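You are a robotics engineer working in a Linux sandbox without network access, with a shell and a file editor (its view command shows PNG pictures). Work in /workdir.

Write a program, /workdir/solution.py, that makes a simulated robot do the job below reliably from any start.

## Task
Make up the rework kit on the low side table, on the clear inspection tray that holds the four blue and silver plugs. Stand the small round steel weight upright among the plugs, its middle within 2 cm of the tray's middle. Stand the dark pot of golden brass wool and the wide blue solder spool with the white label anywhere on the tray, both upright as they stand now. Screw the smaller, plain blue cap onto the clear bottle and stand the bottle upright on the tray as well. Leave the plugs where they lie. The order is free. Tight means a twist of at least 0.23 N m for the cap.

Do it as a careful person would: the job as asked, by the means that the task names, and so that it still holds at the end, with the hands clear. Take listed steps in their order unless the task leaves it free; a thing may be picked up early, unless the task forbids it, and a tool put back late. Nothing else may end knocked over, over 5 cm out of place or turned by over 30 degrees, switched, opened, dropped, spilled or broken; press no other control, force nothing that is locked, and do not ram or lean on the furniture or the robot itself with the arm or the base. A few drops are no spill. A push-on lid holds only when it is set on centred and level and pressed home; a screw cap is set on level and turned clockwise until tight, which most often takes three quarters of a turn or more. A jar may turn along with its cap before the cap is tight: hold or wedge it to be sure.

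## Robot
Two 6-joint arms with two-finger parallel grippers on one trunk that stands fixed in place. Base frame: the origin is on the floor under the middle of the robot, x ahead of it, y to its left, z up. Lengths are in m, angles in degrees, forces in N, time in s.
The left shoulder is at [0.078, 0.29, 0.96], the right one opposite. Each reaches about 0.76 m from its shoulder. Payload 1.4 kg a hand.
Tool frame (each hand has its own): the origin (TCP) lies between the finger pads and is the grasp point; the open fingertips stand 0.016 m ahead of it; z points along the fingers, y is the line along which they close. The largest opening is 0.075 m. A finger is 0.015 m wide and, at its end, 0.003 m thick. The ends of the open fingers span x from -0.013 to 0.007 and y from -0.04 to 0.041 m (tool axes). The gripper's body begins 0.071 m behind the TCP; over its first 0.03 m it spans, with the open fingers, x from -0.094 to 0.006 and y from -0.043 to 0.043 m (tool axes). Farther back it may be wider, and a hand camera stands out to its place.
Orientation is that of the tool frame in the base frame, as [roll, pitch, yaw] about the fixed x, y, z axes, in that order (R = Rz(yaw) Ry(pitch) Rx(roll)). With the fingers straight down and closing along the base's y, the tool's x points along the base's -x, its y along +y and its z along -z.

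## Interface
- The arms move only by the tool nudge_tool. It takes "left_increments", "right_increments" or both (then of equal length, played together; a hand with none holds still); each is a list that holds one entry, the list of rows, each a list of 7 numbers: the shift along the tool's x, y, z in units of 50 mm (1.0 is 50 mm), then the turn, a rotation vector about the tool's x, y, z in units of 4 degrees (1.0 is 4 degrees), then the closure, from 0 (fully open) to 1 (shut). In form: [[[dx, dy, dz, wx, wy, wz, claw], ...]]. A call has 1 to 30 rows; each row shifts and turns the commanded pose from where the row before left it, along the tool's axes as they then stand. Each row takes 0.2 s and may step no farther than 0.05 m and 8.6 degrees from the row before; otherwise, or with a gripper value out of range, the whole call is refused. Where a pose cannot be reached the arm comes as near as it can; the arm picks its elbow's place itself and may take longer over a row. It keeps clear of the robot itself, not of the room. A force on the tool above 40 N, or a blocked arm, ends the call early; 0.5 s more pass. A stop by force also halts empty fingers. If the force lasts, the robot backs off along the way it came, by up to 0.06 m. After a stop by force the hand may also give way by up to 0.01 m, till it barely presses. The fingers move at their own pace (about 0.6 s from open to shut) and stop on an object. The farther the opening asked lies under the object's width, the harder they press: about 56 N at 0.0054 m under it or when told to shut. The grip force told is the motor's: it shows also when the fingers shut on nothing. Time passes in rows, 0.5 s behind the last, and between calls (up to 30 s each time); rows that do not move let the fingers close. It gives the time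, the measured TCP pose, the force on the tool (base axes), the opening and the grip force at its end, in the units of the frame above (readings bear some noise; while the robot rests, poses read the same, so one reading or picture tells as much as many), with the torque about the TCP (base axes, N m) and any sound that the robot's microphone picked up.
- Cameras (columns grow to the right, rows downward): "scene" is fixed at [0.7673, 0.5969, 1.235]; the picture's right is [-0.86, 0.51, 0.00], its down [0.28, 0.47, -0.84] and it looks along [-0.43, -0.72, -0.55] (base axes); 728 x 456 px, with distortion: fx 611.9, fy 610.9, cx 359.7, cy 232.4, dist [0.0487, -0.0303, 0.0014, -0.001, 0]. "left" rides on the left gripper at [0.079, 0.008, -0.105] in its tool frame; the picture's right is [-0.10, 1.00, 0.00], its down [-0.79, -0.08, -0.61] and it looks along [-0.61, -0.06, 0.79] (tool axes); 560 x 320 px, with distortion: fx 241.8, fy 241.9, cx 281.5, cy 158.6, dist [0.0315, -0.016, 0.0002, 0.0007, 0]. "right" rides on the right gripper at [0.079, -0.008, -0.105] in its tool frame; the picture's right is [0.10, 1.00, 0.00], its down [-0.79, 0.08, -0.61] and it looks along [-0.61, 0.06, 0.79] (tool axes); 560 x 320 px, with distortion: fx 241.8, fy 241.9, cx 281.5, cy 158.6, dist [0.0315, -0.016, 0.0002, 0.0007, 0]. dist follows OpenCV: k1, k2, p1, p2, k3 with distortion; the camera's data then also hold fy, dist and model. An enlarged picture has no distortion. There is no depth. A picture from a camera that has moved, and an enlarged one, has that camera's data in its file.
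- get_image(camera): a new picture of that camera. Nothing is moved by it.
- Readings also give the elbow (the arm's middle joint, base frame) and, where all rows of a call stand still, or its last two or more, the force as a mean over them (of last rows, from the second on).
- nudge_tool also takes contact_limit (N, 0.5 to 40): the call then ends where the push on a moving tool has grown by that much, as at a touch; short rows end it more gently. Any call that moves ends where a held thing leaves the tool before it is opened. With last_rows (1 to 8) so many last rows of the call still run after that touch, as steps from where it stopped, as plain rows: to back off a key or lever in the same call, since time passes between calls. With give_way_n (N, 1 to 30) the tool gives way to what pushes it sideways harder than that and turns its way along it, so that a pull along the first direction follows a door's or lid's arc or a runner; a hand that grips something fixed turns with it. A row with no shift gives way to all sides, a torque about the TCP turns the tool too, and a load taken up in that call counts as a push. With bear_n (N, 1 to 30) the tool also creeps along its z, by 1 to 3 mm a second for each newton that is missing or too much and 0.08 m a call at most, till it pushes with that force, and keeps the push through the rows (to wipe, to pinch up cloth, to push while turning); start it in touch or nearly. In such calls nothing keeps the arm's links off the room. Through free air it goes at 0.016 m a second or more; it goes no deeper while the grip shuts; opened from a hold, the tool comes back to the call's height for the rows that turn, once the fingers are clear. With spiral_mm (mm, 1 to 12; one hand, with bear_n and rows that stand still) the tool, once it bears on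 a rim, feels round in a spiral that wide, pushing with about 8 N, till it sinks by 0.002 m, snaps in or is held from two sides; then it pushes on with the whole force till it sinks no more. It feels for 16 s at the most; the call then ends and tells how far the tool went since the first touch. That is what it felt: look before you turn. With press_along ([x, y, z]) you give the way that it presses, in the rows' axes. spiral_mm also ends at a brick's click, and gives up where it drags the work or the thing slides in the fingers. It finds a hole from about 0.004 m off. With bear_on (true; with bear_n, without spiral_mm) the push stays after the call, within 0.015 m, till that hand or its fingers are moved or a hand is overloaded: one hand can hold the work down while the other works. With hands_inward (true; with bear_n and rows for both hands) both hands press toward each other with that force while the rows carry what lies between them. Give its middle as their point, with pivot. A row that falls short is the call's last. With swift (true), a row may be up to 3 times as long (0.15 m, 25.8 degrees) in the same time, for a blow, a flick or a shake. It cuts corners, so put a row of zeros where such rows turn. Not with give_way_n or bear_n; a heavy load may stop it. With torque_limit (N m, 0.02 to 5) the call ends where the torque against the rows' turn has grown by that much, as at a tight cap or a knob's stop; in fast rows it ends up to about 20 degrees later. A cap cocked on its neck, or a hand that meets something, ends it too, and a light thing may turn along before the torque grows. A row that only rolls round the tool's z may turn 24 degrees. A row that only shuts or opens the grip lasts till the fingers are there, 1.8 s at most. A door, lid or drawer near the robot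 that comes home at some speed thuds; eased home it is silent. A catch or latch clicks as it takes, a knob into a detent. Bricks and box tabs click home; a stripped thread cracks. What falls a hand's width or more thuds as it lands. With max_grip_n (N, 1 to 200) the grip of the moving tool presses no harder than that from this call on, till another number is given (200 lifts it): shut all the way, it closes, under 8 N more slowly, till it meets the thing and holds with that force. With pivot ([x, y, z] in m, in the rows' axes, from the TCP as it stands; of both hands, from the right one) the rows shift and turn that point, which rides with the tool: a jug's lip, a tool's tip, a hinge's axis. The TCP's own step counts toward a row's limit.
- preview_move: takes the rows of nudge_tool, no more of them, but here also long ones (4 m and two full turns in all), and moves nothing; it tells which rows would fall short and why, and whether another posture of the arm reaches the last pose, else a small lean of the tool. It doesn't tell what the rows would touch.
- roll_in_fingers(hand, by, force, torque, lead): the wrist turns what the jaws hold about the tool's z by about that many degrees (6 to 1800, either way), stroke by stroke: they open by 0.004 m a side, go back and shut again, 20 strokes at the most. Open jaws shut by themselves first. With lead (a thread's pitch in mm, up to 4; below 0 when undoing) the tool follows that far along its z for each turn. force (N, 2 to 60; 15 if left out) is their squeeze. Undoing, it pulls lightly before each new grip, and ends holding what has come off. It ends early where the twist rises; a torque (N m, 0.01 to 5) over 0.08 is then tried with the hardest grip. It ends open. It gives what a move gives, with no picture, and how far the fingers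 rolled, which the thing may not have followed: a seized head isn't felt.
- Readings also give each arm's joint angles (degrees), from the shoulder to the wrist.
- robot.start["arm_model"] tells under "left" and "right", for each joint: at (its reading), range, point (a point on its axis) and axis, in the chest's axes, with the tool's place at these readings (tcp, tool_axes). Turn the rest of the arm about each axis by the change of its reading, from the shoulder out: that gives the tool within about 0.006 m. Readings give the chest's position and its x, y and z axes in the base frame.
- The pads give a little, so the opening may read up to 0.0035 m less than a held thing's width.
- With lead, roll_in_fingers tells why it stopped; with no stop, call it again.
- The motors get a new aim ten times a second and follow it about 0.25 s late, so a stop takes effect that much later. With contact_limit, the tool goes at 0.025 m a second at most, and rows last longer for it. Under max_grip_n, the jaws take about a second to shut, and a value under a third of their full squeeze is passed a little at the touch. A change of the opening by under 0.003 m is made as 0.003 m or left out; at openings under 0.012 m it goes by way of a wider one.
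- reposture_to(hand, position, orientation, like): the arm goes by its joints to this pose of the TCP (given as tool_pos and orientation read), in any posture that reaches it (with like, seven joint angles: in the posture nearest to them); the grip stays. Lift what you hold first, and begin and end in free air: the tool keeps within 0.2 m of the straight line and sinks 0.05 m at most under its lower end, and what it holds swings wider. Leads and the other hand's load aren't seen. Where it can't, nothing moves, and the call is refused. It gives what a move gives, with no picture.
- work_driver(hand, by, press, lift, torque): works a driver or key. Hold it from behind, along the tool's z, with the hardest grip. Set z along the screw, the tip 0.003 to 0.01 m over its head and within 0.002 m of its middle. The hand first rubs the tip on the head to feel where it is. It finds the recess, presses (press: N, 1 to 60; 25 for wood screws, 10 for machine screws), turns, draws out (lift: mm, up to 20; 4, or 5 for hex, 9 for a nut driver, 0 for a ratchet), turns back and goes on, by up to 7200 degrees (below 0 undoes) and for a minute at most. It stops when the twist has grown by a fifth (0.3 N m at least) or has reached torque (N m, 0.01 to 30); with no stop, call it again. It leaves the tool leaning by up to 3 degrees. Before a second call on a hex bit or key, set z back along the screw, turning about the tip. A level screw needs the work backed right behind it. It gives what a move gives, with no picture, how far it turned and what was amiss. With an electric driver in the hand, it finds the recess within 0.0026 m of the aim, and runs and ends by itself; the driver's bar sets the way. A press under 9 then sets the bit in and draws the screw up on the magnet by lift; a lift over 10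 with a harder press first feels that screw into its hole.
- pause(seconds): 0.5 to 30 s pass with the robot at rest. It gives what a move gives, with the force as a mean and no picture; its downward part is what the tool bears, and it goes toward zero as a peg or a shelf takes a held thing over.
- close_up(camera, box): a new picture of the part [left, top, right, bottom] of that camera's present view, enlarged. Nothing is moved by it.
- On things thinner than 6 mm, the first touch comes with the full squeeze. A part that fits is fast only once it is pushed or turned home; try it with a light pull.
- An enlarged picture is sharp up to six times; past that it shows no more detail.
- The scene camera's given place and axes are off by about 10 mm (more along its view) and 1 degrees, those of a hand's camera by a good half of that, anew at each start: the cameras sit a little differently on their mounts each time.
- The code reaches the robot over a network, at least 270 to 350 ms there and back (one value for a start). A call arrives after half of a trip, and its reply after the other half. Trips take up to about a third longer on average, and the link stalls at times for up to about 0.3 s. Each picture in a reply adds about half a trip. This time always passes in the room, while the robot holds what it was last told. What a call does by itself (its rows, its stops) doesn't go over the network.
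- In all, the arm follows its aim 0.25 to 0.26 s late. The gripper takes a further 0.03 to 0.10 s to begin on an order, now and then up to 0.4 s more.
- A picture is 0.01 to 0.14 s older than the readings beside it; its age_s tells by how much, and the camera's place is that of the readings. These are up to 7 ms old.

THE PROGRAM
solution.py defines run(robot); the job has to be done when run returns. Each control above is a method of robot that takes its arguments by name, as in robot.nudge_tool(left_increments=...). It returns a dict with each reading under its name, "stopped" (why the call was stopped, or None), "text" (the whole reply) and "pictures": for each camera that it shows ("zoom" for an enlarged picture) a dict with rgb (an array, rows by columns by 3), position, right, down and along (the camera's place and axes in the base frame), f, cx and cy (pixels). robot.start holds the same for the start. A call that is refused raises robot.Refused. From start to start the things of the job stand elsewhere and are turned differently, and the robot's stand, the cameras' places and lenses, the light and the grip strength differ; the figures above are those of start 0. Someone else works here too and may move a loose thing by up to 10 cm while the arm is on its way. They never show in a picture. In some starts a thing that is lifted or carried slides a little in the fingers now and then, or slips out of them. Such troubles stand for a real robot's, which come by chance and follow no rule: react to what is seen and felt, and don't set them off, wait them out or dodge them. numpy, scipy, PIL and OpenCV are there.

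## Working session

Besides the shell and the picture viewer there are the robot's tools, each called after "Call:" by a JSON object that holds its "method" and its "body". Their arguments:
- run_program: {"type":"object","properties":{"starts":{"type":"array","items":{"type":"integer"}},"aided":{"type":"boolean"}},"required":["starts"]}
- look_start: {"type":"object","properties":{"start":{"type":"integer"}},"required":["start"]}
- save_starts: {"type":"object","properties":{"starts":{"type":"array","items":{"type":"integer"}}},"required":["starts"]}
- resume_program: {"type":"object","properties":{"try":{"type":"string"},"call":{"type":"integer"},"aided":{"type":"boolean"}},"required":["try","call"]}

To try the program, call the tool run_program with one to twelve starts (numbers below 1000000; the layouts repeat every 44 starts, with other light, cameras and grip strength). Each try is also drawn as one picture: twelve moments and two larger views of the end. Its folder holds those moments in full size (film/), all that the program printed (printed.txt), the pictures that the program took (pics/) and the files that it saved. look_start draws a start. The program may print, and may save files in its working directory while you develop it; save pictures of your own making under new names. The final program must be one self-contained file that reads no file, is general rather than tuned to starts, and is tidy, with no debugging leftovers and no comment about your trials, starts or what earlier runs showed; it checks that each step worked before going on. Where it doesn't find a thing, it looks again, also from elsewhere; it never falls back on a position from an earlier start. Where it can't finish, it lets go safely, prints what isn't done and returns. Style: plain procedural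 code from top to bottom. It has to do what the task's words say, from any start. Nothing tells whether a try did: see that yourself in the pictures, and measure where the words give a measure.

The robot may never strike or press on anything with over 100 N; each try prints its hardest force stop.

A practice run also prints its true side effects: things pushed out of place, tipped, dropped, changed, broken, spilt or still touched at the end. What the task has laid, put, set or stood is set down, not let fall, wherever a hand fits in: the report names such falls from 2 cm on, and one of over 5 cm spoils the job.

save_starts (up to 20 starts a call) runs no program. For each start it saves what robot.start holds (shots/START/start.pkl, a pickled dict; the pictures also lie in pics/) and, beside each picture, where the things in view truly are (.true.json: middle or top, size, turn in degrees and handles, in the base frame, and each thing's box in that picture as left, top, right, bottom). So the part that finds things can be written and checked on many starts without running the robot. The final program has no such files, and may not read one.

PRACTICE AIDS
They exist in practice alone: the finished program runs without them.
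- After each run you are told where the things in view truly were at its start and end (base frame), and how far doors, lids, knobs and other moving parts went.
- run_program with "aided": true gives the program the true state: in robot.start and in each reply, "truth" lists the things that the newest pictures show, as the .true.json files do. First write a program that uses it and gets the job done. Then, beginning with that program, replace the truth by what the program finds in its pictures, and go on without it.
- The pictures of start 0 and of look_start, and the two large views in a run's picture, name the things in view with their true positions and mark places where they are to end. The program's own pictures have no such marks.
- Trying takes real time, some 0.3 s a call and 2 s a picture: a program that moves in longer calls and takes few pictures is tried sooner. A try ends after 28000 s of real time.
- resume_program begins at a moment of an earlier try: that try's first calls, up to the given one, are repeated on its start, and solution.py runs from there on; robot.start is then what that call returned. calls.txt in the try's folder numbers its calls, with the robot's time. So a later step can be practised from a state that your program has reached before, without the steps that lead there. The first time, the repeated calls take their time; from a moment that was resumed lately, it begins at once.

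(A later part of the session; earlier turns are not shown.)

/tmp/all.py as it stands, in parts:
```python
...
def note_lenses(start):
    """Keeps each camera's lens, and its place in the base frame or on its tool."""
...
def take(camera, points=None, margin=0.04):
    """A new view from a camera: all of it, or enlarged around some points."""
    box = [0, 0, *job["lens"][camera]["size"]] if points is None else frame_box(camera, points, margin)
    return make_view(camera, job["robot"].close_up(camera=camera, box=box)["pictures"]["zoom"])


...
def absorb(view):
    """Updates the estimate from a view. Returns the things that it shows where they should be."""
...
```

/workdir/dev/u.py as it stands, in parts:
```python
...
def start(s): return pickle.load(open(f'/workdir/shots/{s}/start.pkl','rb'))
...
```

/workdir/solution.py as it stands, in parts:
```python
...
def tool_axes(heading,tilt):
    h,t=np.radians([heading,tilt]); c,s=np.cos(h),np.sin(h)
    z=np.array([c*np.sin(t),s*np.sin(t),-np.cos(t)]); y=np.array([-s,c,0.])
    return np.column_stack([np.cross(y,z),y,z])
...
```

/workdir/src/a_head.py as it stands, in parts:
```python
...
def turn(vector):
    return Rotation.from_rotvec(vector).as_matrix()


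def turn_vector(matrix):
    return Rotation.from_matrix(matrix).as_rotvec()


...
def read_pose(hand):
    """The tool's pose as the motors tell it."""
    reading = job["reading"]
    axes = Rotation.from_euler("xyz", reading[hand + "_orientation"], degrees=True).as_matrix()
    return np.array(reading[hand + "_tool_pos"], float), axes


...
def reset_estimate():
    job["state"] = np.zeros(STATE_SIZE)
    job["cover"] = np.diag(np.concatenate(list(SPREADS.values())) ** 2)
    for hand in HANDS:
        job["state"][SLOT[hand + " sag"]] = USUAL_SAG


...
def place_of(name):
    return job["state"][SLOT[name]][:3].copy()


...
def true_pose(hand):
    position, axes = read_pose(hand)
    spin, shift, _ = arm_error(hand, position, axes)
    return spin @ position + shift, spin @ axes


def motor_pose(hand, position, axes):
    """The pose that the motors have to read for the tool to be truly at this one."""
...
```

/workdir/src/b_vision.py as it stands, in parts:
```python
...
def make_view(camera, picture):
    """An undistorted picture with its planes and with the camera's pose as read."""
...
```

```bash
cd /workdir; cat src/b_vision.py src/c_body.py src/d_look.py; cat dev/load.py dev/t2.py dev/u.py
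```

```text
# ----------------------------------------------------------------------------------------------
# Pictures, and the outlines that the things are expected to show in them
# ----------------------------------------------------------------------------------------------
def make_view(camera, picture):
    """An undistorted picture with its planes and with the camera's pose as read."""
    rgb, f = picture["rgb"], picture["f"]
    covered = np.zeros(rgb.shape[:2], np.uint8)
    if "dist" in picture:
        lens = np.array([[f, 0, picture["cx"]], [0, picture["fy"], picture["cy"]], [0, 0, 1]])
        square = np.array([[f, 0, picture["cx"]], [0, f, picture["cy"]], [0, 0, 1]])
        maps = cv2.initUndistortRectifyMap(lens, np.array(picture["dist"], float), None, square,
                                           rgb.shape[1::-1], cv2.CV_32FC1)
        rgb = cv2.remap(rgb, *maps, cv2.INTER_LINEAR, borderMode=cv2.BORDER_REPLICATE)
        covered = cv2.remap(covered, *maps, cv2.INTER_NEAREST, borderValue=1)
    smooth = cv2.GaussianBlur(rgb.astype(np.float32), (0, 0), 0.7)
    smooth *= 170 / max(np.percentile(smooth.mean(2), 90), 60)
    red, green, blue = cv2.split(smooth)
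    planes = cv2.merge([(red + green + blue) / 3, np.maximum(blue - np.maximum(red, green), 0),
                        np.maximum(np.minimum(red, 1.3 * green) - 1.3 * blue, 0)])
    u, _, vt = np.linalg.svd(np.array([picture["right"], picture["down"], picture["along"]]).T)
    view = {"camera": camera, "colour": smooth, "planes": planes, "covered": covered, "fields": {},
            "f": f, "centre": np.array([picture["cx"], picture["cy"]]),
            "place": np.array(picture["position"], float), "axes": u @ vt}
    if camera != "scene":
        view["tool"], view["opening"] = read_pose(camera), job["reading"][camera + "_grip_width"]
    return view


def project(view, points, pose=None):
    """Pixels and depths of points in a view."""
    eye, axes = (pose or camera_pose(view))[:2]
    local = (points - eye) @ axes
    return view["f"] * local[..., :2] / np.maximum(local[..., 2:], 0.01) + view["centre"], local[..., 2]


def sample(image, pixels, outside=0.0):
    """Bilinear samples of an image at an array of pixels."""
    flat = np.ascontiguousarray(pixels, np.float32).reshape(-1, 2)
    padded = np.zeros((len(flat) // 1024 * 1024 + 1024, 2), np.float32)
    padded[:len(flat)] = flat
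    values = cv2.remap(image, padded.reshape(-1, 1024, 2), None, cv2.INTER_LINEAR, borderValue=(outside,) * 4)
    return values.reshape(len(padded), -1)[:len(flat)].reshape(pixels.shape[:-1] + image.shape[2:])


def stroke(points, tangents, outward, plane, contrast, width=0.0):
    """Rows of an outline. With a width it is a light or dark line, without one a step."""
    count = np.ones((len(points), 1))
    return np.hstack([points, tangents * count, outward * count, count * [plane, contrast, width]])


def straight(start, end, count, outward, plane, contrast, width=0.0):
    start, end = np.array(start, float), np.array(end, float)
    points = start + np.outer((np.arange(count) + 0.5) / count, end - start)
    return stroke(points, unit(end - start), np.array(outward, float), plane, contrast, width)


def ring(radius, height, count, plane, contrast, width=0.0):
    angles = np.arange(count) * 2 * np.pi / count
    return stroke(radius * level(angles) + height * UP, level(angles + np.pi / 2), level(angles),
                  plane, contrast, width)


def flanks(lower, upper, count, eye, plane, contrast):
    """The two side lines of a cone between two (radius, height) circles, seen from the eye."""
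    slope = (upper[0] - lower[0]) / (upper[1] - lower[1])
    cosine = (lower[0] + slope * (eye[2] - lower[1])) / (np.hypot(eye[0], eye[1]) + 1e-9)
    sides = [level(np.arctan2(eye[1], eye[0]) + s * np.arccos(cosine)) for s in (-1, 1) if abs(cosine) < 1]
    return [straight(lower[0] * n + lower[1] * UP, upper[0] * n + upper[1] * UP, count, n, plane, contrast)
            for n in sides]


def drum_outline(drum, eye, plane, contrast, ends=(0, 1)):
    radius, heights = drum[0], drum[1:]
    count = int(radius * 1500) + 12
    parts = []
    for end in ends:
        rows, facing = ring(radius, heights[end], count, plane, contrast), 2 * end - 1
        wall_shows = ((eye - rows[:, :3]) * rows[:, 6:9]).sum(1) > 0
        rows[:, 8] = facing
        parts.append(rows[wall_shows != ((eye[2] - heights[end]) * facing > 0)])
    steep = np.hypot(eye[0], eye[1]) / np.linalg.norm(eye)
    count = int((heights[1] - heights[0]) * steep * count / (2 * np.pi * radius))
    return parts + (flanks((radius, heights[0]), (radius, heights[1]), count, eye, plane, contrast) if count else [])


def tray_outline():
    a, b = TRAY_HALF - 0.0025
    parts = [straight((-a, 0, TRAY_RIBS), (a, 0, TRAY_RIBS), 18, (0, 1, 0), GREY, 1, 0.004),
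             straight((0, -b, TRAY_RIBS), (0, b, TRAY_RIBS), 12, (1, 0, 0), GREY, 1, 0.004)]
    for s in (-1, 1):
        parts.append(straight((-a, s * b, TRAY_RIM), (a, s * b, TRAY_RIM), 18, (0, s, 0), GREY, 1, 0.005))
        parts.append(straight((s * a, -b, TRAY_RIM), (s * a, b, TRAY_RIM), 12, (s, 0, 0), GREY, 1, 0.005))
    for x, y in PLUG_PLACES:
        parts.append(straight((x, y - 0.013, PLUG_TOP), (x, y + 0.013, PLUG_TOP), 5, (1, 0, 0), BLUE, 1, 0.007))
        parts += [straight((x - 0.002, y + s * 0.0152, PLUG_TOP), (x + 0.002, y + s * 0.0152, PLUG_TOP), 1,
                           (0, s, 0), BLUE, 1) for s in (-1, 1)]
    return np.vstack(parts)


def finger_outline(opening):
    parts = []
    for s in (-1, 1):
        y = s * opening / 2
        parts += [straight((0.006, y + s * 0.0027, 0.012), (0.006, y + s * 0.0064, -0.01), 10, (0, s, 0), GREY, -1),
                  straight((0.006, y + s * 0.008, -0.015), (0.006, y + s * 0.0202, -0.045), 10, (0, s, 0), GREY, -1),
                  straight((0.0045, y + s * 0.0007, 0.0157), (0.0045, y + s * 0.0017, 0.0157), 3, (0, 0, 1), GREY, -1),
                  straight((-0.0155, y, 0.006), (-0.036, y, -0.0245), 10, (0, -s, 0), GREY, -1)]
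    return np.vstack(parts)


def behind_drum(points, eye, drum, margin):
    """Which points the drum hides from the eye; all in the drum's own frame."""
    ray = eye - points
    a, b = (ray[:, :2] ** 2).sum(1) + 1e-12, (points[:, :2] * ray[:, :2]).sum(1)
    square = b * b - a * ((points[:, :2] ** 2).sum(1) - (drum[0] + margin) ** 2)
    root = np.sqrt(np.maximum(square, 0))
    ends = (np.array(drum[1:])[:, None] - points[:, 2]) / np.where(ray[:, 2] == 0, 1e-9, ray[:, 2])
    enters = np.maximum.reduce([(-b - root) / a, ends.min(0), 0 * a + 1e-3])
    return (square > 0) & (enters < np.minimum.reduce([(root - b) / a, ends.max(0), 0 * a + 1]))


def opaque_drums(name):
    return {"bottle": [], "tray": [], "capped bottle": DRUMS["capped bottle"][1:2]}.get(name, DRUMS.get(name))


def outline(name, eye, position, axes):
    """The outline rows of a thing at this pose, as far as it doesn't hide them itself."""
    near = (eye - position) @ axes
    parts = [tray_outline()] if name == "tray" else []
    for index, plane, contrast in OUTLINES.get(name, []):
        drum = DRUMS[name][index]
        rows = np.vstack(drum_outline(drum, near, plane, contrast, (0,) if name == "bottle" else (0, 1)))
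        for other in opaque_drums(name):
            if other != drum:
                rows = rows[~behind_drum(rows[:, :3], near, other, -0.0003)]
        parts.append(rows)
    if name == "pot":
        rows = ring(0.0232, 0.0255, 24, GOLD, 1)
        parts.append(rows[~behind_drum(rows[:, :3], near, DRUMS[name][1], 0.0)])
    if name == "bottle":
        parts += [ring(0.0169, 0.136, 48, GREY, -1, 0.0022)]
        parts += flanks((0.018, 0.115), (0.018, 0.134), 4, near, GREY, 0)
        parts += flanks((0.032, 0.099), (0.02, 0.111), 4, near, GREY, 0)
    rows = np.vstack(parts)
    rows[:, :9] = (rows[:, :9].reshape(-1, 3) @ axes.T).reshape(-1, 9)
    rows[:, :3] += position
    return rows


def unhidden(points, eye, name):
    """Which points of one thing the other things leave in sight."""
    free = np.ones(len(points), bool)
    for other in job["known"] - {name}:
        position, axes = place_of(other), axes_of(other)
        for drum in opaque_drums(other):
            free &= ~behind_drum((points - position) @ axes, (eye - position) @ axes, drum, 0.002)
    return free


def in_picture(view, rows, pose):
    """Pixels, outward normals and pixels per metre across the outline, for outline rows."""
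    pixels, depth = project(view, rows[:, :3], pose)
    along = project(view, rows[:, :3] + 1e-4 * rows[:, 3:6], pose)[0] - pixels
    normals = unit(along[:, ::-1] * [1, -1])
    across = ((project(view, rows[:, :3] + 1e-4 * rows[:, 6:9], pose)[0] - pixels) * normals).sum(1) / 1e-4
    return pixels, normals * np.where(across < 0, -1, 1)[:, None], abs(across), depth


def is_covered(view, pixels):
    return sample(view["covered"], pixels, 1) > 0


def cover_robot(view):
    """Marks the parts of the picture that the robot itself fills."""
    pose = camera_pose(view)
    covered = view["covered"]
    covered[:3], covered[-3:], covered[:, :3], covered[:, -3:] = 1, 1, 1, 1
    for hand in HANDS:
        position, axes = true_pose(hand)
        if hand == view["camera"]:
            slack = 0.0015 + 2 * np.sqrt(job["cover"].diagonal()[SLOT[hand + " mount"]][:3].max())
            y = view["opening"] / 2
            blocks = [[(x, s * (y + out), z) for x, out, z in FINGER_CORNERS] for s in (-1, 1)]
            blocks.append(list(itertools.product((-0.094, 0.007), (-0.06, 0.06), (-0.05, -0.08))))
            for corners in blocks:
                hull = cv2.convexHull(project(view, position + np.array(corners) @ axes.T, pose)[0].astype(np.int32))
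                cv2.fillConvexPoly(covered, hull, 1)
                cv2.polylines(covered, [hull], True, 1, int(2 * slack * view["f"] / 0.13) + 1)
        else:
            centres, radii = arm_spheres(hand, position[None], axes[None], FULL_OPENING)
            pixels, depths = project(view, centres[0], pose)
            for pixel, depth, radius in zip(pixels, depths, radii):
                if depth > 0.05:
                    cv2.circle(covered, pixel.astype(int).tolist(), int(view["f"] * (radius + 0.008) / depth), 1, -1)


# ----------------------------------------------------------------------------------------------
# Finding things by their outlines, and refining the estimate from their edges
# ----------------------------------------------------------------------------------------------
def edge_fields(view, blur):
    """Edge directions, widened by the blur: signed for each plane, then unsigned for grey."""
    blur = 2 ** (round(2 * np.log2(max(blur, 1.0))) / 2)
    if blur not in view["fields"]:
        planes = cv2.GaussianBlur(view["planes"], (0, 0), blur / 3)
        gx, gy = (cv2.Sobel(planes, cv2.CV_32F, a, 1 - a) * (view["covered"] == 0)[..., None] / 8 for a in (1, 0))
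        soft = [cv2.GaussianBlur(g, (0, 0), blur) for g in (gx, gy, gx * gx + gy * gy, gx * gx - gy * gy, 2 * gx * gy)]
        floor = np.float32([7, 7, 7]) / blur
        size = np.sqrt(soft[0] ** 2 + soft[1] ** 2 + floor ** 2)
        fields = [cv2.merge([-soft[0][..., k] / size[..., k], -soft[1][..., k] / size[..., k]]) for k in range(3)]
        size = soft[2][..., GREY] + (2.5 / np.sqrt(blur)) ** 2
        view["fields"][blur] = fields + [cv2.merge([soft[3][..., GREY] / size, soft[4][..., GREY] / size])]
    return view["fields"][blur]


def agreement(view, rows, pixels, normals, blur):
    """How well the picture's edges run along outline rows put at these pixels (sets by rows)."""
    fields, result = edge_fields(view, blur), np.zeros(pixels.shape[:2], np.float32)
    unsigned = (rows[:, 10] == 0) | (rows[:, 11] > 0)
    doubled = np.column_stack([normals[:, 0] ** 2 - normals[:, 1] ** 2, 2 * normals[:, 0] * normals[:, 1]])
    wanted = np.where(unsigned[:, None], doubled, normals * rows[:, 10:11]).astype(np.float32)
    kinds = np.where(unsigned, 3, rows[:, 9])
    for kind, field in enumerate(fields):
        chosen = kinds == kind
        if chosen.any():
            result[:, chosen] = (sample(field, pixels[:, chosen]) * wanted[chosen]).sum(2)
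    return result


def match(view, name, positions, axes=np.eye(3), step=0.0025):
    """Score and share in sight of a thing at each of these neighbouring positions."""
    pose, middle = camera_pose(view), positions.mean(0)
    rows = outline(name, pose[0], middle, axes)
    free = unhidden(rows[:, :3], pose[0], name)
    _, normals, _, depth = in_picture(view, rows, pose)
    if depth.min() < 0.04:
        return np.zeros(len(positions)), np.zeros(len(positions))
    pixels = project(view, rows[None, :, :3] + (positions - middle)[:, None], pose)[0]
    shows = ~is_covered(view, pixels) & free
    total = (agreement(view, rows, pixels, normals, 0.6 * step * view["f"] / depth.mean()) * shows).sum(1)
    return total / np.maximum(shows.sum(1), 0.6 * len(rows)), shows.mean(1)


def joint_scores(views, name, positions, axes, step):
    """The mean score over the views, each counting as far as it has the thing in sight."""
    scores, shares = np.array([match(view, name, positions, axes, step) for view in views]).transpose(1, 0, 2)
    return scores.sum(0) / np.maximum(np.minimum(shares / 0.6, 1).sum(0), 1)


def grid(centre, reach, step):
    ticks = np.arange(-reach, reach + 1e-9, step)
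    return centre + np.array([(x, y, 0) for x in ticks for y in ticks])


def search(views, name, centre, reach, step=0.003):
    """The best place for a round thing within reach of a centre, by all views, and its score."""
    best = (-1.0, centre)
    tiles = int(np.ceil(reach / 0.03))
    for middle in grid(centre, reach * (1 - 1 / tiles), 2 * reach / tiles):
        positions = grid(middle, reach / tiles, step)
        positions = positions[has_room(name, positions)]
        if len(positions):
            scores = joint_scores(views, name, positions, np.eye(3), step)
            best = max(best, (scores.max(), positions[scores.argmax()]), key=lambda found: found[0])
    return best


def has_room(name, positions):
    """Which positions don't put a thing inside another, or half on the tray."""
    radius, free = DRUMS[name][0][0], np.ones(len(positions), bool)
    for other in job["known"] - {name} - set(job["held"].values()):
        offsets = (positions - place_of(other)) @ axes_of(other)
        if other != "tray":
            free &= np.hypot(offsets[:, 0], offsets[:, 1]) > radius + DRUMS[other][0][0] - 0.008
        elif positions[0, 2] < TABLE_TOP + TRAY_FLOOR / 2:
            free &= (abs(offsets[:, :2]) - TRAY_HALF).max(1) > radius - 0.015
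    return free


def predict(view, names):
    """Outline rows in sight, their pixels, normals, scales and derivatives, and whose they are."""
    pose = eye, axes, twists = camera_pose(view)
    parts = []
    for index, name in enumerate(names):
        if name == "fingers":
< truncated lines 287-323 >
...s), -1, 2)
        fits = agreement(view, rows, moved, normals, min(sizes[0] * narrowing / 4, 4))
        if "fingers" not in names:
            fits *= ~is_covered(view, moved)
        scores = (fits * np.where(rows[:, 9] == GREY, 0.5, 1.0)).sum(1) - 0.7 * ((best + draws) ** 2).sum(1)
        best = best + draws[scores.argmax()]
        job["state"] = start + root @ best


def edge_offsets(view, rows, pixels, normals, scale, reach):
    """How far outward of each outline row the picture's edge lies, and whether there is one."""
    ticks = np.arange(-reach - 0.5, reach + 0.6, 0.5)
    is_line = rows[:, 11:] > 0
    gap = np.where(is_line, rows[:, 11:] * scale[:, None] / 2 + 1.2, 1.0)
    each = np.arange(len(rows))
    inner, middle, outer = (sample(view["planes"], pixels[:, None] + (ticks + k * gap)[..., None] * normals[:, None])
                            [each, :, rows[:, 9].astype(int)] for k in (-1, 0, 1))
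    response = np.where(is_line, middle - (inner + outer) / 2, inner - outer)
    response = np.where(rows[:, 10:11] == 0, abs(response), response * rows[:, 10:11])
    peak = np.argmax((response * np.exp(-0.5 * (ticks / reach) ** 2))[:, 1:-1], 1) + 1
    before, top, after = (response[each, peak + k] for k in (-1, 0, 1))
    offsets = ticks[peak] + 0.25 * np.clip((before - after) / np.minimum(before - 2 * top + after, -1e-6), -3, 3)
    return offsets, top > 5


def refine(view, names, start):
    """One update of the estimate and its covariance from the edges of the named things."""
    prior = np.linalg.inv(job["cover"])
    extra = 3 * len(names)
    for share in (1.0, 0.7, 0.5, 0.35, 0.25):
        rows, pixels, normals, scale, depth, slopes, owner = predict(view, names)
        if not len(rows):
            return
        per_mm = view["f"] / np.median(depth) / 1000
        reach = max(share * max(4 * per_mm, 4), 2)
        offsets, usable = edge_offsets(view, rows, pixels, normals, scale, reach)
        is_finger = np.array(names)[owner] == "fingers"
        usable &= is_finger | ~is_covered(view, pixels)
        # Each thing's outline may also lie a little wide or to one side in this one picture.
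        bias = np.zeros((len(rows), len(names), 3))
        bias[np.arange(len(rows)), owner] = np.column_stack([rows[:, 11] == 0, normals])
        bias *= (0.25 + 0.0002 * view["f"] / depth)[:, None, None]
        design = np.hstack([(slopes * normals[..., None]).sum(1), bias.reshape(len(rows), -1)])
        noise = (0.6 + 0.0004 * view["f"] / depth) * np.where((rows[:, 10] == 0) | (rows[:, 11] > 0.003), 2.5, 1)
        known = np.block([[prior, np.zeros((STATE_SIZE, extra))], [np.zeros((extra, STATE_SIZE)), np.eye(extra)]])
        pull, step = known @ np.r_[start - job["state"], np.zeros(extra)], np.zeros(STATE_SIZE + extra)
        for slack in reach * np.array([1.0, 0.6, 0.4, 0.3]):
            misfit = (offsets - design @ step) / np.maximum(slack, noise)
            weighted = design.T * (usable / (1 + misfit ** 2) ** 2 / noise ** 2)
            step = np.linalg.solve(weighted @ design + known, weighted @ offsets + pull)
        job["state"] = job["state"] + step[:STATE_SIZE]
    cover = np.linalg.inv(weighted @ design + known)[:STATE_SIZE, :STATE_SIZE]
    job["cover"] = (cover + cover.T) / 2


# ----------------------------------------------------------------------------------------------
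# Clearances
# ----------------------------------------------------------------------------------------------
# Corners of a finger: x, y outward of its pad, z.
FINGER_CORNERS = [(0.005, 0.0, 0.016), (-0.008, 0.0, 0.016), (-0.014, 0.0, 0.009), (0.005, 0.003, 0.016),
                  (0.006, 0.0, -0.06), (0.006, 0.024, -0.055), (-0.06, 0.0, -0.06), (-0.06, 0.02, -0.06)]


def hand_spheres(opening):
    """Rows of x, y, z and radius that fill the hand, in the tool's frame."""
    rows = []
    for s in (-1, 1):
        for z, back, thick in ((0.014, -0.008, 0.003), (0.005, -0.015, 0.004), (-0.005, -0.022, 0.006),
                               (-0.016, -0.029, 0.009), (-0.03, -0.038, 0.014), (-0.048, -0.05, 0.022)):
            r = thick / 2
            rows += [(x, s * (opening / 2 + r), z, r) for x in np.linspace(back + r, 0.006 - r, 4)]
        rows += [(x, s * (opening / 2 + 0.012), -0.062, 0.012) for x in (-0.005, -0.03, -0.055, -0.082)]
    rows += [(x, y, -0.08, 0.012) for x in (-0.082, -0.056, -0.03, -0.005) for y in (-0.032, 0.0, 0.032)]
    rows += [(-0.0435, 0.0, z, 0.033) for z in (-0.11, -0.14, -0.17)]
    rows += [(x, 0.0, -0.114, 0.008) for x in (0.0, 0.02, 0.04, 0.06)]
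    rows += [(0.086, y, -0.114, 0.017) for y in (-0.008, 0.008)]
    return np.array(rows)


def arm_spheres(hand, positions, axes, opening):
    """Centres (poses by spheres) and radii of spheres that fill an arm and its hand."""
    _, places, directions, _ = posture(hand, positions, axes)
    shoulder, elbow, fourth, wrist = (places[:, j] for j in (1, 2, 3, 4))
    crook = elbow + 0.045 * np.cross(unit(fourth - elbow), directions[:, 2])
    links = [(shoulder + t * (elbow - shoulder), 0.04) for t in (0.25, 0.5, 0.75, 1.0)]
    links += [(crook + t * (fourth - crook), 0.04) for t in np.linspace(0, 1, 6)]
    links += [((fourth + wrist) / 2, 0.04), (wrist - 0.055 * directions[:, 4], 0.036),
              ((fourth + wrist) / 2 - 0.04 * directions[:, 4], 0.036)]
    rows = hand_spheres(opening)
    centres = positions[:, None] + rows[:, :3] @ axes.transpose(0, 2, 1)
    return (np.concatenate([centres, np.stack([centre for centre, _ in links], 1)], 1),
            np.r_[rows[:, 3], [radius for _, radius in links]])


# ----------------------------------------------------------------------------------------------
# Looking
# ----------------------------------------------------------------------------------------------
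# The least score at which a thing counts as seen where it was, and as found somewhere else.
SEEN_SCORE = {"cap": 0.5, "spool": 0.5, "pot": 0.55, "weight": 0.27, "bottle": 0.27, "capped bottle": 0.5,
              "tray": 0.3}
FOUND_SCORE = {"cap": 0.68, "spool": 0.62, "pot": 0.72, "weight": 0.42, "bottle": 0.42, "capped bottle": 0.68,
               "tray": 0.45}


def search_tray(views, centre, reach):
    """The tray's best pose: its four blue plugs suggest poses, and its rim and ribs decide."""
    positions, step = grid(centre, reach, 0.006), np.radians(4)
    yaws, suggested = np.arange(0, np.pi, step), []
    plugs = np.array([(x, y + d, PLUG_TOP - 0.006) for x, y in PLUG_PLACES for d in (-0.01, 0.01)])
    around = np.array([(x + d, y, PLUG_TOP - 0.006) for x, y in PLUG_PLACES for d in (-0.03, 0.03)])
    for view in views:
        pose = camera_pose(view)
        blue = (view["planes"][..., BLUE] > 0.25 * view["planes"][..., GREY] + 8) & (view["covered"] == 0)
        blur = 0.006 * view["f"] / np.linalg.norm(centre - pose[0])
        blue = np.minimum(cv2.GaussianBlur(blue.astype(np.float32), (0, 0), blur), 0.3)
        scores = np.array([[sample(blue, project(view, positions[:, None] + points @ turn(UP * yaw).T, pose)[0]).sum(1)
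                            for points in (plugs, around)] for yaw in yaws])
        scores = scores[:, 0] - scores[:, 1]
        for _ in range(12):
            k, i = np.unravel_index(scores.argmax(), scores.shape)
            suggested.append((positions[i], yaws[k]))
            scores[np.ix_(abs(np.sin(yaws - yaws[k])) < 0.2, np.linalg.norm(positions - positions[i], axis=1) < 0.025)] = -9
    best = (-1.0, centre, 0.0)
    for position, yaw in suggested:
        near = grid(position, 0.012, 0.004)
        for angle in yaw + np.radians([-6, -3, 0, 3, 6]):
            scores = joint_scores(views, "tray", near, turn(UP * angle), 0.005)
            best = max(best, (scores.max(), near[scores.argmax()], angle), key=lambda found: found[0])
    return best


def frame_box(camera, points, margin):
    """The part of a camera's view, in its pixels, that holds these points with a margin (m)."""
    view = dict(job["lens"][camera])
    if camera != "scene":
        position, axes = view["tool"] = read_pose(camera)
        view["place"], view["axes"] = position + axes @ view["place"], axes @ view["axes"]
    pixels, depths = project(view, np.array(points))
    pad = margin * view["f"] / np.maximum(depths, 0.05)[:, None]
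    size = np.array(view["size"], float)
    low, high = np.clip((pixels - pad).min(0), 0, size), np.clip((pixels + pad).max(0), 0, size)
    half = size / 2 * np.clip(((high - low) / size).max(), 0.2, 1)
    middle = np.clip((low + high) / 2, half, size - half)
    return [int(round(value)) for value in np.r_[middle - half, middle + half]]


def note_lenses(start):
    """Keeps each camera's lens, and its place in the base frame or on its tool."""
    job["lens"] = {}
    for camera, picture in start["pictures"].items():
        view = make_view(camera, picture)
        lens = {key: view[key] for key in ("camera", "f", "centre", "place", "axes")}
        if camera != "scene":
            position, axes = view["tool"]
            lens["place"], lens["axes"] = (view["place"] - position) @ axes, axes.T @ view["axes"]
        job["lens"][camera] = dict(lens, size=picture["rgb"].shape[1::-1])


def take(camera, points=None, margin=0.04):
    """A new view from a camera: all of it, or enlarged around some points."""
    box = [0, 0, *job["lens"][camera]["size"]] if points is None else frame_box(camera, points, margin)
    return make_view(camera, job["robot"].close_up(camera=camera, box=box)["pictures"]["zoom"])


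def standing():
    return [name for name in THINGS if name in job["known"] and name not in job["held"].values()]


def where_seen(view, name, reach=0.009):
    """Score, share in sight and position of the best match close to a thing's estimate."""
    positions = grid(place_of(name), reach, 0.0015)
    scores, shares = match(view, name, positions, axes_of(name), 0.002)
    best = scores.argmax()
    return scores[best], shares[best], positions[best]


def absorb(view):
    """Updates the estimate from a view. Returns the things that it shows where they should be."""
    start, fresh_covered = job["state"].copy(), view["covered"].copy()
    fingers = [] if view["camera"] == "scene" else ["fingers"]
    if fingers and job["cover"].diagonal()[SLOT[view["camera"] + " mount"]][:3].max() > 0.002 ** 2:
        align(view, fingers)
        refine(view, fingers, start)
        start, fingers = job["state"].copy(), []
    view["covered"], view["fields"] = fresh_covered, {}
    cover_robot(view)
    align(view, standing())
    seen, eye = [], camera_pose(view)[0]
    for name in standing():
        score, share, position = where_seen(view, name)
        sideways = np.linalg.norm(np.cross(position - place_of(name), unit(position - eye)))
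        if score > SEEN_SCORE[name] * min(share / 0.6, 1) and share > 0.25 and sideways < 0.005:
            seen.append(name)
    if seen:
        refine(view, seen + fingers, start)
    else:
        job["state"] = start
    return seen


def look_over_table():
    """Finds the tray and the things from the scene camera's and the hands' present views."""
    middle = np.array([0.52, 0.0, TABLE_TOP])
    views = job["first views"]
    scene = views[0]
    cover_robot(scene)
    score, position, yaw = search_tray([scene], middle + [0.08, 0, 0], 0.27)
    if score > SEEN_SCORE["tray"]:
        put("tray", position, turn(UP * yaw))
    for name in ("spool", "pot", "cap"):
        score, position = search([scene], name, middle, 0.36, 0.004)
        if score > SEEN_SCORE[name]:
            put(name, position)
    for view in views:
        absorb(view)
import glob,types,sys,pickle,json,numpy as np,cv2,time
np.set_printoptions(linewidth=200,suppress=True,precision=2)
src=''.join(open(f).read() for f in sorted(glob.glob('/workdir/src/[a-y]_*.py')))
open('/tmp/all.py','w').write(src)
exec(compile(src,'/tmp/all.py','exec'))
from u import start,truth
NM={'test weight':'weight','brass wool pot':'pot','solder spool':'spool','brine bottle':'bottle','cap':'cap','parts tray':'tray'}
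def tw(tr):
    tr=tr.values() if isinstance(tr,dict) else tr
    return {NM[t['name']]:(np.array(t['centre'][:2]+[t['foot_top_z'][0]]),t['yaw']) for t in tr if t['name'] in NM}
def fresh(reading):
    job.clear(); job.update(reading=reading,known=set(),held={}); reset_estimate()
def draw(view,names,k=1):
    im=np.clip(view['colour'],0,255).astype(np.uint8); im[view['covered']>0]//=2; im[view['covered']>0,0]+=30
    im=cv2.resize(im,None,fx=k,fy=k,interpolation=cv2.INTER_CUBIC)
    if not names: return im
    rows,pixels,normals,scale,depth,slopes,owner=predict(view,names)
    if not len(rows): return im
    off,ok=edge_offsets(view,rows,pixels,normals,scale,2)
    for q,o,g in zip(pixels,off,ok): cv2.circle(im,np.round((q+.5)*k-.5).astype(int).tolist(),1,(0,255,0) if abs(o)<1.2 and g else (255,0,0),-1)
    return im
def sheet(ims,cols,path='/tmp/a.png',k=1):
    h=max(i.shape[0] for i in ims); w=max(i.shape[1] for i in ims); W=np.zeros((h*((len(ims)+cols-1)//cols),w*cols,3),np.uint8)
    for j,i in enumerate(ims): W[j//cols*h:j//cols*h+i.shape[0],j%cols*w:j%cols*w+i.shape[1]]=i
    cv2.imwrite(path,cv2.resize(W,None,fx=k,fy=k,interpolation=cv2.INTER_AREA)[:,:,::-1])
from load import *
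ims=[];M=[]
for s in range(0,44,1):
    d=start(s); T=tw(truth(s)); fresh(d); t=time.time()
    V=job['first views']=[make_view(c,d['pictures'][c]) for c in('scene','left','right')]
    look_over_table(); out=[]
    for n in ['tray','spool','cap','pot']:
        out.append('%s %3.0f'%(n[:2],np.linalg.norm(place_of(n)-T[n][0])*1e3) if n in job['known'] else n+' NONE')
    out.append('yaw %4.1f'%((np.degrees(job['state'][SLOT['tray']][5])-T['tray'][1]+90)%180-90))
    for n in ['bottle','weight']:
        sc,p=search(V,n,np.array([.5,-.02,TABLE_TOP]),.33,.003); e=np.linalg.norm(p-T[n][0])
        out.append('%s %.2f %3.0f%s'%(n,sc,e*1e3,'!!' if e>.04 else '  '))
        if e<.04: put(n,p)
    out+=[' '.join('%.2f'%where_seen(v,n)[0] for n in ['tray','spool','cap','pot'])+' |' for v in V]
    M+=[job['state'][SLOT[h+' mount']]*1e3 for h in HANDS]
    print(s,*out,'%.1fs'%(time.time()-t))
    if s in(0,9,36): ims+=[draw(v,standing()+(['fingers'] if v['camera']!='scene' else [])) for v in V[1:]]
print(np.mean(M,0),np.std(M,0))
sheet(ims,2)
import json,pickle,numpy as np,cv2
def start(s): return pickle.load(open(f'/workdir/shots/{s}/start.pkl','rb'))
def truth(s):
    th={}
    for c in ['scene','left','right']:
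        for t in json.load(open(f'/workdir/shots/{s}/pics/000_{c}.true.json'))['things']: th[t['name']]=t
    return th
def proj(p,X):
    R=np.array([p['right'],p['down'],p['along']]); c=(np.asarray(X)-p['position'])@R.T
    x=c[...,0]/c[...,2]; y=c[...,1]/c[...,2]
    if 'dist' in p:
        k1,k2,p1,p2,k3=p['dist']; r=x*x+y*y; g=1+k1*r+k2*r*r
        x,y=x*g+2*p1*x*y+p2*(r+2*x*x), y*g+p1*(r+2*y*y)+2*p2*x*y
    return np.stack([p['f']*x+p['cx'],p.get('fy',p['f'])*y+p['cy']],-1)
```

```bash
cd /workdir; sed -n 280,328p src/b_vision.py; cat solution.py; cat shots/0/pics/000_scene.true.json | head -c 2500
```

```text
def predict(view, names):
    """Outline rows in sight, their pixels, normals, scales and derivatives, and whose they are."""
    pose = eye, axes, twists = camera_pose(view)
    parts = []
    for index, name in enumerate(names):
        if name == "fingers":
            spin, shift, _ = arm_error(view["camera"], *view["tool"])
            rows, frame = finger_outline(view["opening"]), spin @ view["tool"][1]
            rows[:, :9] = (rows[:, :9].reshape(-1, 3) @ frame.T).reshape(-1, 9)
            rows[:, :3] += spin @ view["tool"][0] + shift
        else:
            rows = outline(name, eye, place_of(name), axes_of(name))
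        rows = rows[unhidden(rows[:, :3], eye, name) & ((rows[:, :3] - eye) @ axes[:, 2] > 0.04)]
        points = rows[:, :3]
        motion = -(twists[:3] + np.cross(twists[3:].T, points[:, None]).transpose(0, 2, 1))
        if name == "fingers" or name == job["held"].get(view["camera"]):
            own = SLOT[view["camera"] + " mount"]
            motion[:, :, :own.start] = motion[:, :, own.stop:] = 0
        if name != "fingers":
            spins = np.cross(np.eye(3), (points - place_of(name))[:, None]).transpose(0, 2, 1)
            motion[:, :, SLOT[name]] = np.concatenate([np.eye(3) + 0 * spins, spins], 2)
        local, motion = (points - eye) @ axes, axes.T @ motion
        slopes = (motion[:, :2] - (local[:, :2] / local[:, 2:])[..., None] * motion[:, 2:]) * view["f"]
        parts.append((rows, *in_picture(view, rows, pose), slopes / local[:, 2, None, None], np.full(len(rows), index)))
    return [np.concatenate(column) for column in zip(*parts)]


def align(view, names, rounds=5):
    """Moves the estimate, within its covariance, to where the outlines best meet the picture."""
    start, root = job["state"].copy(), np.linalg.cholesky(job["cover"])
    random, best = np.random.default_rng(0), np.zeros(STATE_SIZE)
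    for narrowing in 0.45 ** np.arange(rounds):
        rows, pixels, normals, _, _, slopes, owner = predict(view, names)
        if not len(rows):
            break
        shifts = slopes.reshape(-1, STATE_SIZE) @ root
        _, sizes, ways = np.linalg.svd(shifts / np.sqrt(len(rows)), full_matrices=False)
        if sizes[0] * narrowing < 0.7:
            break
        ways = ways[:10]
        draws = 1.3 * narrowing * random.standard_normal((4000 if sizes[0] * narrowing > 5 else 800, len(ways))) @ ways
        draws[0] = 0
        moved = pixels + (draws @ shifts.T).reshape(len(draws), -1, 2)
        fits = agreement(view, rows, moved, normals, min(sizes[0] * narrowing / 4, 4))
        if "fingers" not in names:
            fits *= ~is_covered(view, moved)
        scores = (fits * np.where(rows[:, 9] == GREY, 0.5, 1.0)).sum(1) - 0.7 * ((best + draws) ** 2).sum(1)
        best = best + draws[scores.argmax()]
import numpy as np
from scipy.spatial.transform import Rotation as Rot
BASE={'left':np.array([0.06,0.3,0.96]),'right':np.array([0.06,-0.3,0.96])}
L0,L1,L2,L3,BEND=0.02,0.264,0.2522,0.074,13.75
TOOL=np.array([0.0435,0,0.1666])
def rot(v): return Rot.from_rotvec(v).as_matrix()
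def rpy(a): return Rot.from_euler('xyz',a,degrees=True).as_matrix()
def tool_axes(heading,tilt):
    h,t=np.radians([heading,tilt]); c,s=np.cos(h),np.sin(h)
    z=np.array([c*np.sin(t),s*np.sin(t),-np.cos(t)]); y=np.array([-s,c,0.])
    return np.column_stack([np.cross(y,z),y,z])
def ik(hand,p,R):
    W=p-R@TOOL-BASE[hand]; az=np.arctan2(W[1],W[0]); e=np.array([np.cos(az),np.sin(az),0]); n=np.array([-e[1],e[0],0]); up=np.array([0,0,1.])
    z=R[:,2]; side=z@n; d=z-side*n; d/=np.linalg.norm(d)
    a4=np.arctan2(d@e,d[2])%(2*np.pi)
    r,h=W@e-L3*(d@e)-L0,W[2]-L3*d[2]; D=np.hypot(r,h)
    c=(D*D-L1*L1-L2*L2)/(2*L1*L2)
    if c>1: return None
    b=np.arccos(c); q2=np.arctan2(r,h)-np.arctan2(L2*np.sin(b),L1+L2*c)
    q3=np.degrees(b)+BEND; q2=np.degrees(q2); q4=np.degrees(a4)-q2-q3
    x0=np.cross(n,d); y0=np.cross(z,x0)
    q6=np.degrees(np.arctan2(R[:,0]@y0,R[:,0]@x0))
    return np.array([np.degrees(az),q2,q3,q4,np.degrees(np.arcsin(side)),q6])
import pickle
def pose(r,h): return np.array(r[h+'_tool_pos']),rpy(r[h+'_orientation'])
def rows_to(p,R,q,S,claw):
    w=Rot.from_matrix(R.T@S).as_rotvec(); n=int(max(1,np.ceil(np.linalg.norm(q-p)/0.03),np.ceil(np.degrees(np.linalg.norm(w))/6)))
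    return [list(map(float,np.r_[(R@rot(w*i/n)).T@(q-p)/n/0.05,np.degrees(w)/n/4,claw])) for i in range(n)]
def run(robot):
    st=robot.start; T={t['name']:t for t in st['truth']}
    r=st; log=[]
    def go(h,q,S):
        nonlocal r
        rows=rows_to(*pose(r,h),q,S,0)
        for i in range(0,len(rows),28): r=robot.nudge_tool(**{h+'_increments':[rows[i:i+28]+[[0]*7]]})
    def shot(h,tag,box):
        im=robot.close_up(camera=h,box=box)['pictures']['zoom']
        log.append(dict(hand=h,tag=tag,pic=im,r={k:v for k,v in r.items() if k not in('pictures','truth','text')}))
    for h,sg in(('right',-1),('left',1)):
        go(h,np.array([0.3,0.3*sg,0.93]),tool_axes(0,0))
    c=np.array(T['cap']['centre'])
    for h,sg in(('left',1),('right',-1)):
        go(h,np.array([c[0]-0.09,c[1]+0.02,0.86]),tool_axes(0,0))
        for cl in (0,.35,.7,1,0):
            r=robot.nudge_tool(**{h+'_increments':[[[0]*6+[cl]]*2]}); print(cl,r[h+'_grip_width'])
            shot(h,'claw',[0,0,560,320]); shot(h,'tips',[180,95,380,209])
        for d in ([0,.4,0,0,0,0],[.4,0,0,0,0,0],[0,0,-.4,0,0,0],[0,0,0,0,0,2],[0,0,0,2,0,0]):
            for s in(1,-1):
                r=robot.nudge_tool(**{h+'_increments':[[[s*a for a in d]+[0],[0]*7,[0]*7,[-s*a/2 for a in d]+[0],[-s*a/2 for a in d]+[0],[0]*7]]})
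                shot(h,'play',[140,20,420,180])
        go(h,np.array([0.3,0.3*sg,0.93]),tool_axes(0,0))
    pickle.dump(dict(log=log,truth=st['truth'],start={k:v for k,v in st.items()}),open('log.pkl','wb'))
{"time_s": 0.0, "things": [{"name": "test weight", "centre": [0.358, 0.105, 0.682], "size": [0.032, 0.032, 0.044], "yaw": -55.0, "tilt": 0, "foot_top_z": [0.66, 0.704], "box": [423, 285, 446, 319]}, {"name": "parts tray", "centre": [0.61, 0.019, 0.668], "size": [0.302, 0.212, 0.016], "yaw": 90.0, "tilt": 0, "foot_top_z": [0.66, 0.676], "box": [134, 250, 374, 458]}, {"name": "brass wool pot", "centre": [0.44, 0.107, 0.678], "size": [0.056, 0.056, 0.037], "yaw": -159.0, "tilt": 0, "foot_top_z": [0.66, 0.697], "box": [367, 306, 408, 348]}, {"name": "solder spool", "centre": [0.45, -0.006, 0.68], "size": [0.068, 0.068, 0.04], "yaw": 180.0, "tilt": 0, "foot_top_z": [0.66, 0.7], "box": [316, 256, 363, 306]}, {"name": "brine bottle", "centre": [0.383, -0.112, 0.728], "size": [0.07, 0.07, 0.136], "yaw": -158.0, "tilt": 0, "foot_top_z": [0.66, 0.796], "box": [321, 166, 365, 254]}, {"name": "cap", "centre": [0.35, 0.019, 0.673], "size": [0.047, 0.047, 0.026], "yaw": 90.0, "tilt": 0, "foot_top_z": [0.66, 0.686], "box": [389, 255, 421, 287]}, {"name": "inspection machine take-up spool", "centre": [0.649, 0.03, 1.175], "moves": "turns", "axis": [1.0, 0.0, 0.0], "pivot": [0.635, 0.03, 1.175], "now": 0.0, "shut_open": [0.0, 360.0], "box": [128, -1, 202, 45]}, {"name": "data plug", "centre": [0.555, 0.059, 0.674], "size": [0.05, 0.019, 0.02], "yaw": 180.0, "tilt": 0, "foot_top_z": [0.664, 0.684], "box": [276, 324, 316, 349]}, {"name": "data plug", "centre": [0.555, -0.021, 0.674], "size": [0.05, 0.019, 0.02], "yaw": 180.0, "tilt": 0, "foot_top_z": [0.664, 0.684], "box": [253, 291,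 290, 315]}]}
```

View /workdir/start0/pics/000_scene.png

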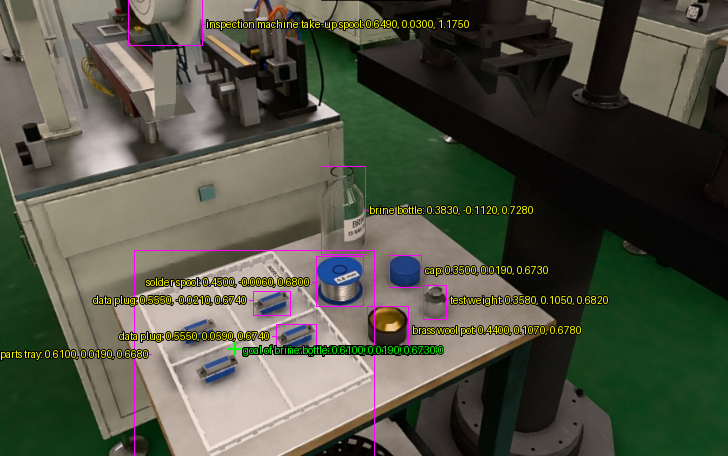

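```bash
cd /workdir; cat > src/e_move.py <<'EOF'


# ----------------------------------------------------------------------------------------------
# Moving
# ----------------------------------------------------------------------------------------------
def order(control, **arguments):
    """Gives the robot an order and keeps the readings that come back."""
    job["reading"] = getattr(job["robot"], control)(**arguments)
    return job["reading"]


def rows_between(start, end, claw, step):
    shift, spin = end[0] - start[0], turn_vector(start[1].T @ end[1])
    count = int(np.ceil(max(np.linalg.norm(shift) / step, np.linalg.norm(spin) / (4 * step), 1)))
    return [[*map(float, shift @ start[1] @ turn(spin * i / count) / count / 0.05),
             *map(float, np.degrees(spin) / count / 4), claw] for i in range(count)]


def move(hand, poses, step=0.03, **options):
    """Takes the tool through these true poses. Returns why it was stopped, if it was."""
    last, rows = read_pose(hand), []
    for pose in poses:
        pose = motor_pose(hand, *pose)
        rows += rows_between(last, pose, job["claw"][hand], step)
        last = pose
    for first in range(0, len(rows), 30):
        stopped = order("nudge_tool", **{hand + "_increments": [rows[first:first + 30]]}, **options)["stopped"]
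        if stopped:
            return stopped
    return None


def pose_gap(hand, pose):
    position, axes = true_pose(hand)
    return pose[0] - position, np.degrees(np.linalg.norm(turn_vector(pose[1] @ axes.T)))


def settle(hand, pose, within=0.001, tries=6):
    """Corrects for the joints' friction and sag till the tool is at this pose."""
    for _ in range(tries):
        gap, angle = pose_gap(hand, pose)
        if np.linalg.norm(gap) < within and angle < 700 * within:
            return True
        if move(hand, [pose]):
            break
    return False


def grip(hand, opening, **options):
    """Sets the jaws and returns the opening that they reach."""
    job["claw"][hand] = float(np.clip(1 - opening / FULL_OPENING, 0, 1))
    rows = [[0.0] * 6 + [job["claw"][hand]]] * 2
    return order("nudge_tool", **{hand + "_increments": [rows]}, **options)[hand + "_grip_width"]
EOF
cat > dev/dbg.py <<'EOF'


# ---- development only ----
import pickle, time
np.set_printoptions(linewidth=200, suppress=True, precision=1)
NM={'test weight':'weight','brass wool pot':'pot','solder spool':'spool','brine bottle':'bottle','cap':'cap','parts tray':'tray'}
LOG=[]; TRUTH={}
class Spy:
    def __init__(self, robot):
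        self.robot=robot; self.start=robot.start; self.Refused=robot.Refused; self.n=0; self.note(robot.start)
    def note(self, r):
        for t in r.get('truth') or []:
            if t['name'] in NM: TRUTH[NM[t['name']]]=dict(t,n=self.n)
    def __getattr__(self, name):
        def f(**k):
            r=getattr(self.robot,name)(**k); self.n+=1; self.note(r)
            return r
        return f
def foot(name):
    t=TRUTH[name]; return np.array(t['centre'][:2]+[t['centre'][2]-t['size'][2]/2])
def errs():
    return ' '.join('%s%s'%(n[:3],(place_of(n)-foot(n.split()[-1]))*1e3) for n in THINGS if n in job['known'] and n.split()[-1] in TRUTH)
def tell(*names):
    for n in names:
        t=TRUTH[n]; print('   true',n,t['centre'],'yaw',t['yaw'],'tilt',t['tilt'],'age',job['robot'].n-t['n'],{k:v for k,v in t.items() if k not in('name','centre','yaw','tilt','n','size','box','foot_top_z')})
def state(hand,tag=''):
    r=job['reading']; p,R=true_pose(hand)
    print('#%d'%job['robot'].n,tag,hand,'tcp',p*1e3,'F',r[hand+'_contact_force'],'M',r[hand+'_moment'],'w',r[hand+'_grip_width'],r[hand+'_grasp_force'],'stop',r['stopped'])
def begin(robot):
    job.clear(); job.update(robot=Spy(robot),reading=robot.start,known=set(),held={},claw={h:0.0 for h in HANDS}); reset_estimate()
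EOF
cat > dev/build.sh <<'EOF'
#!/bin/bash
cd /workdir; cat src/[a-y]_*.py dev/dbg.py "$@" > solution.py; python -c "import ast;ast.parse(open('solution.py').read())"; wc -l solution.py
EOF
chmod +x dev/build.sh
cat > dev/x1.py <<'EOF'
def aided_start(robot):
    begin(robot); note_lenses(robot.start)
    for n in TRUTH:
        put(n,foot(n),turn(UP*np.radians(TRUTH[n]['yaw'])) if n=='tray' else np.eye(3),[.0005,.0005,.0003,.002,.002,.005])
    for c in('scene','left','right'): print(c,absorb(make_view(c,robot.start['pictures'][c])))
def look(h,pts=None,m=0.05):
    v=take(h,pts,m); s=absorb(v); print('  seen',s); return v
def head(h,p): return np.degrees(np.arctan2(*(p-ARM_BASE[h])[1::-1]))
def vsettle(h,pose):
    for i in range(7):
        g,a=pose_gap(h,pose); print('   gap',g*1e3,round(a,2))
        if np.linalg.norm(g)<.0008: break
        move(h,[pose])
def run(robot):
    aided_start(robot); h='right'
    print(robot.preview_move(right_increments=[[[0]*7]])['text'])
    move('left',[(np.array([.3,.35,.95]),tool_axes(20,0))])
    c=foot('cap'); R=tool_axes(head(h,c),0)
    for z in(.2,.1,.05):
        move(h,[(c+UP*z,R)]); state(h); look(h)
    vsettle(h,(c+UP*.05,R)); look(h)
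    move(h,[(c+UP*.023,R)],0.01); vsettle(h,(c+UP*.023,R)); look(h)
    print(grip(h,0,max_grip_n=25)); print(job['reading']['text']); take('scene',[c]); tell('cap')
    job['held'][h]='cap'; job['known'].discard('cap')
    move(h,[(c+UP*.19,R)]); state(h,'lift'); take(h); tell('cap')
    b=foot('bottle'); R=tool_axes(head(h,b),0)
    move(h,[(b+UP*.19,R)]); look(h); vsettle(h,(b+UP*.175,R)); look(h); tell('cap','bottle')
    p,_=true_pose(h); off=p-foot('cap'); print('off',off*1e3)
    vsettle(h,(b+off+UP*.142,R)); take(h); tell('cap','bottle'); state(h,'over')
    p,_=true_pose(h)
    move(h,[(p-UP*.04,R)],0.004,contact_limit=6); state(h,'touch'); print(job['reading']['text']); take('scene',[b,b+UP*.15]); tell('cap','bottle')
    order('nudge_tool',right_increments=[[[0]*6+[1]]*5],bear_n=8); state(h,'bear'); take('scene',[b,b+UP*.15]); tell('cap','bottle')
    for k in range(3):
        r=order('roll_in_fingers',hand=h,by=360,force=15,torque=0.3,lead=3); state(h,'roll'); print(r['text']); take('scene',[b,b+UP*.15]); tell('cap','bottle')
    job['claw'][h]=0; p,R=true_pose(h); grip(h,.075); move(h,[(p+UP*.06,R)]); take('scene',[b,b+UP*.15]); tell('cap','bottle')
EOF
dev/build.sh dev/x1.py
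```

```text
860 solution.py
```

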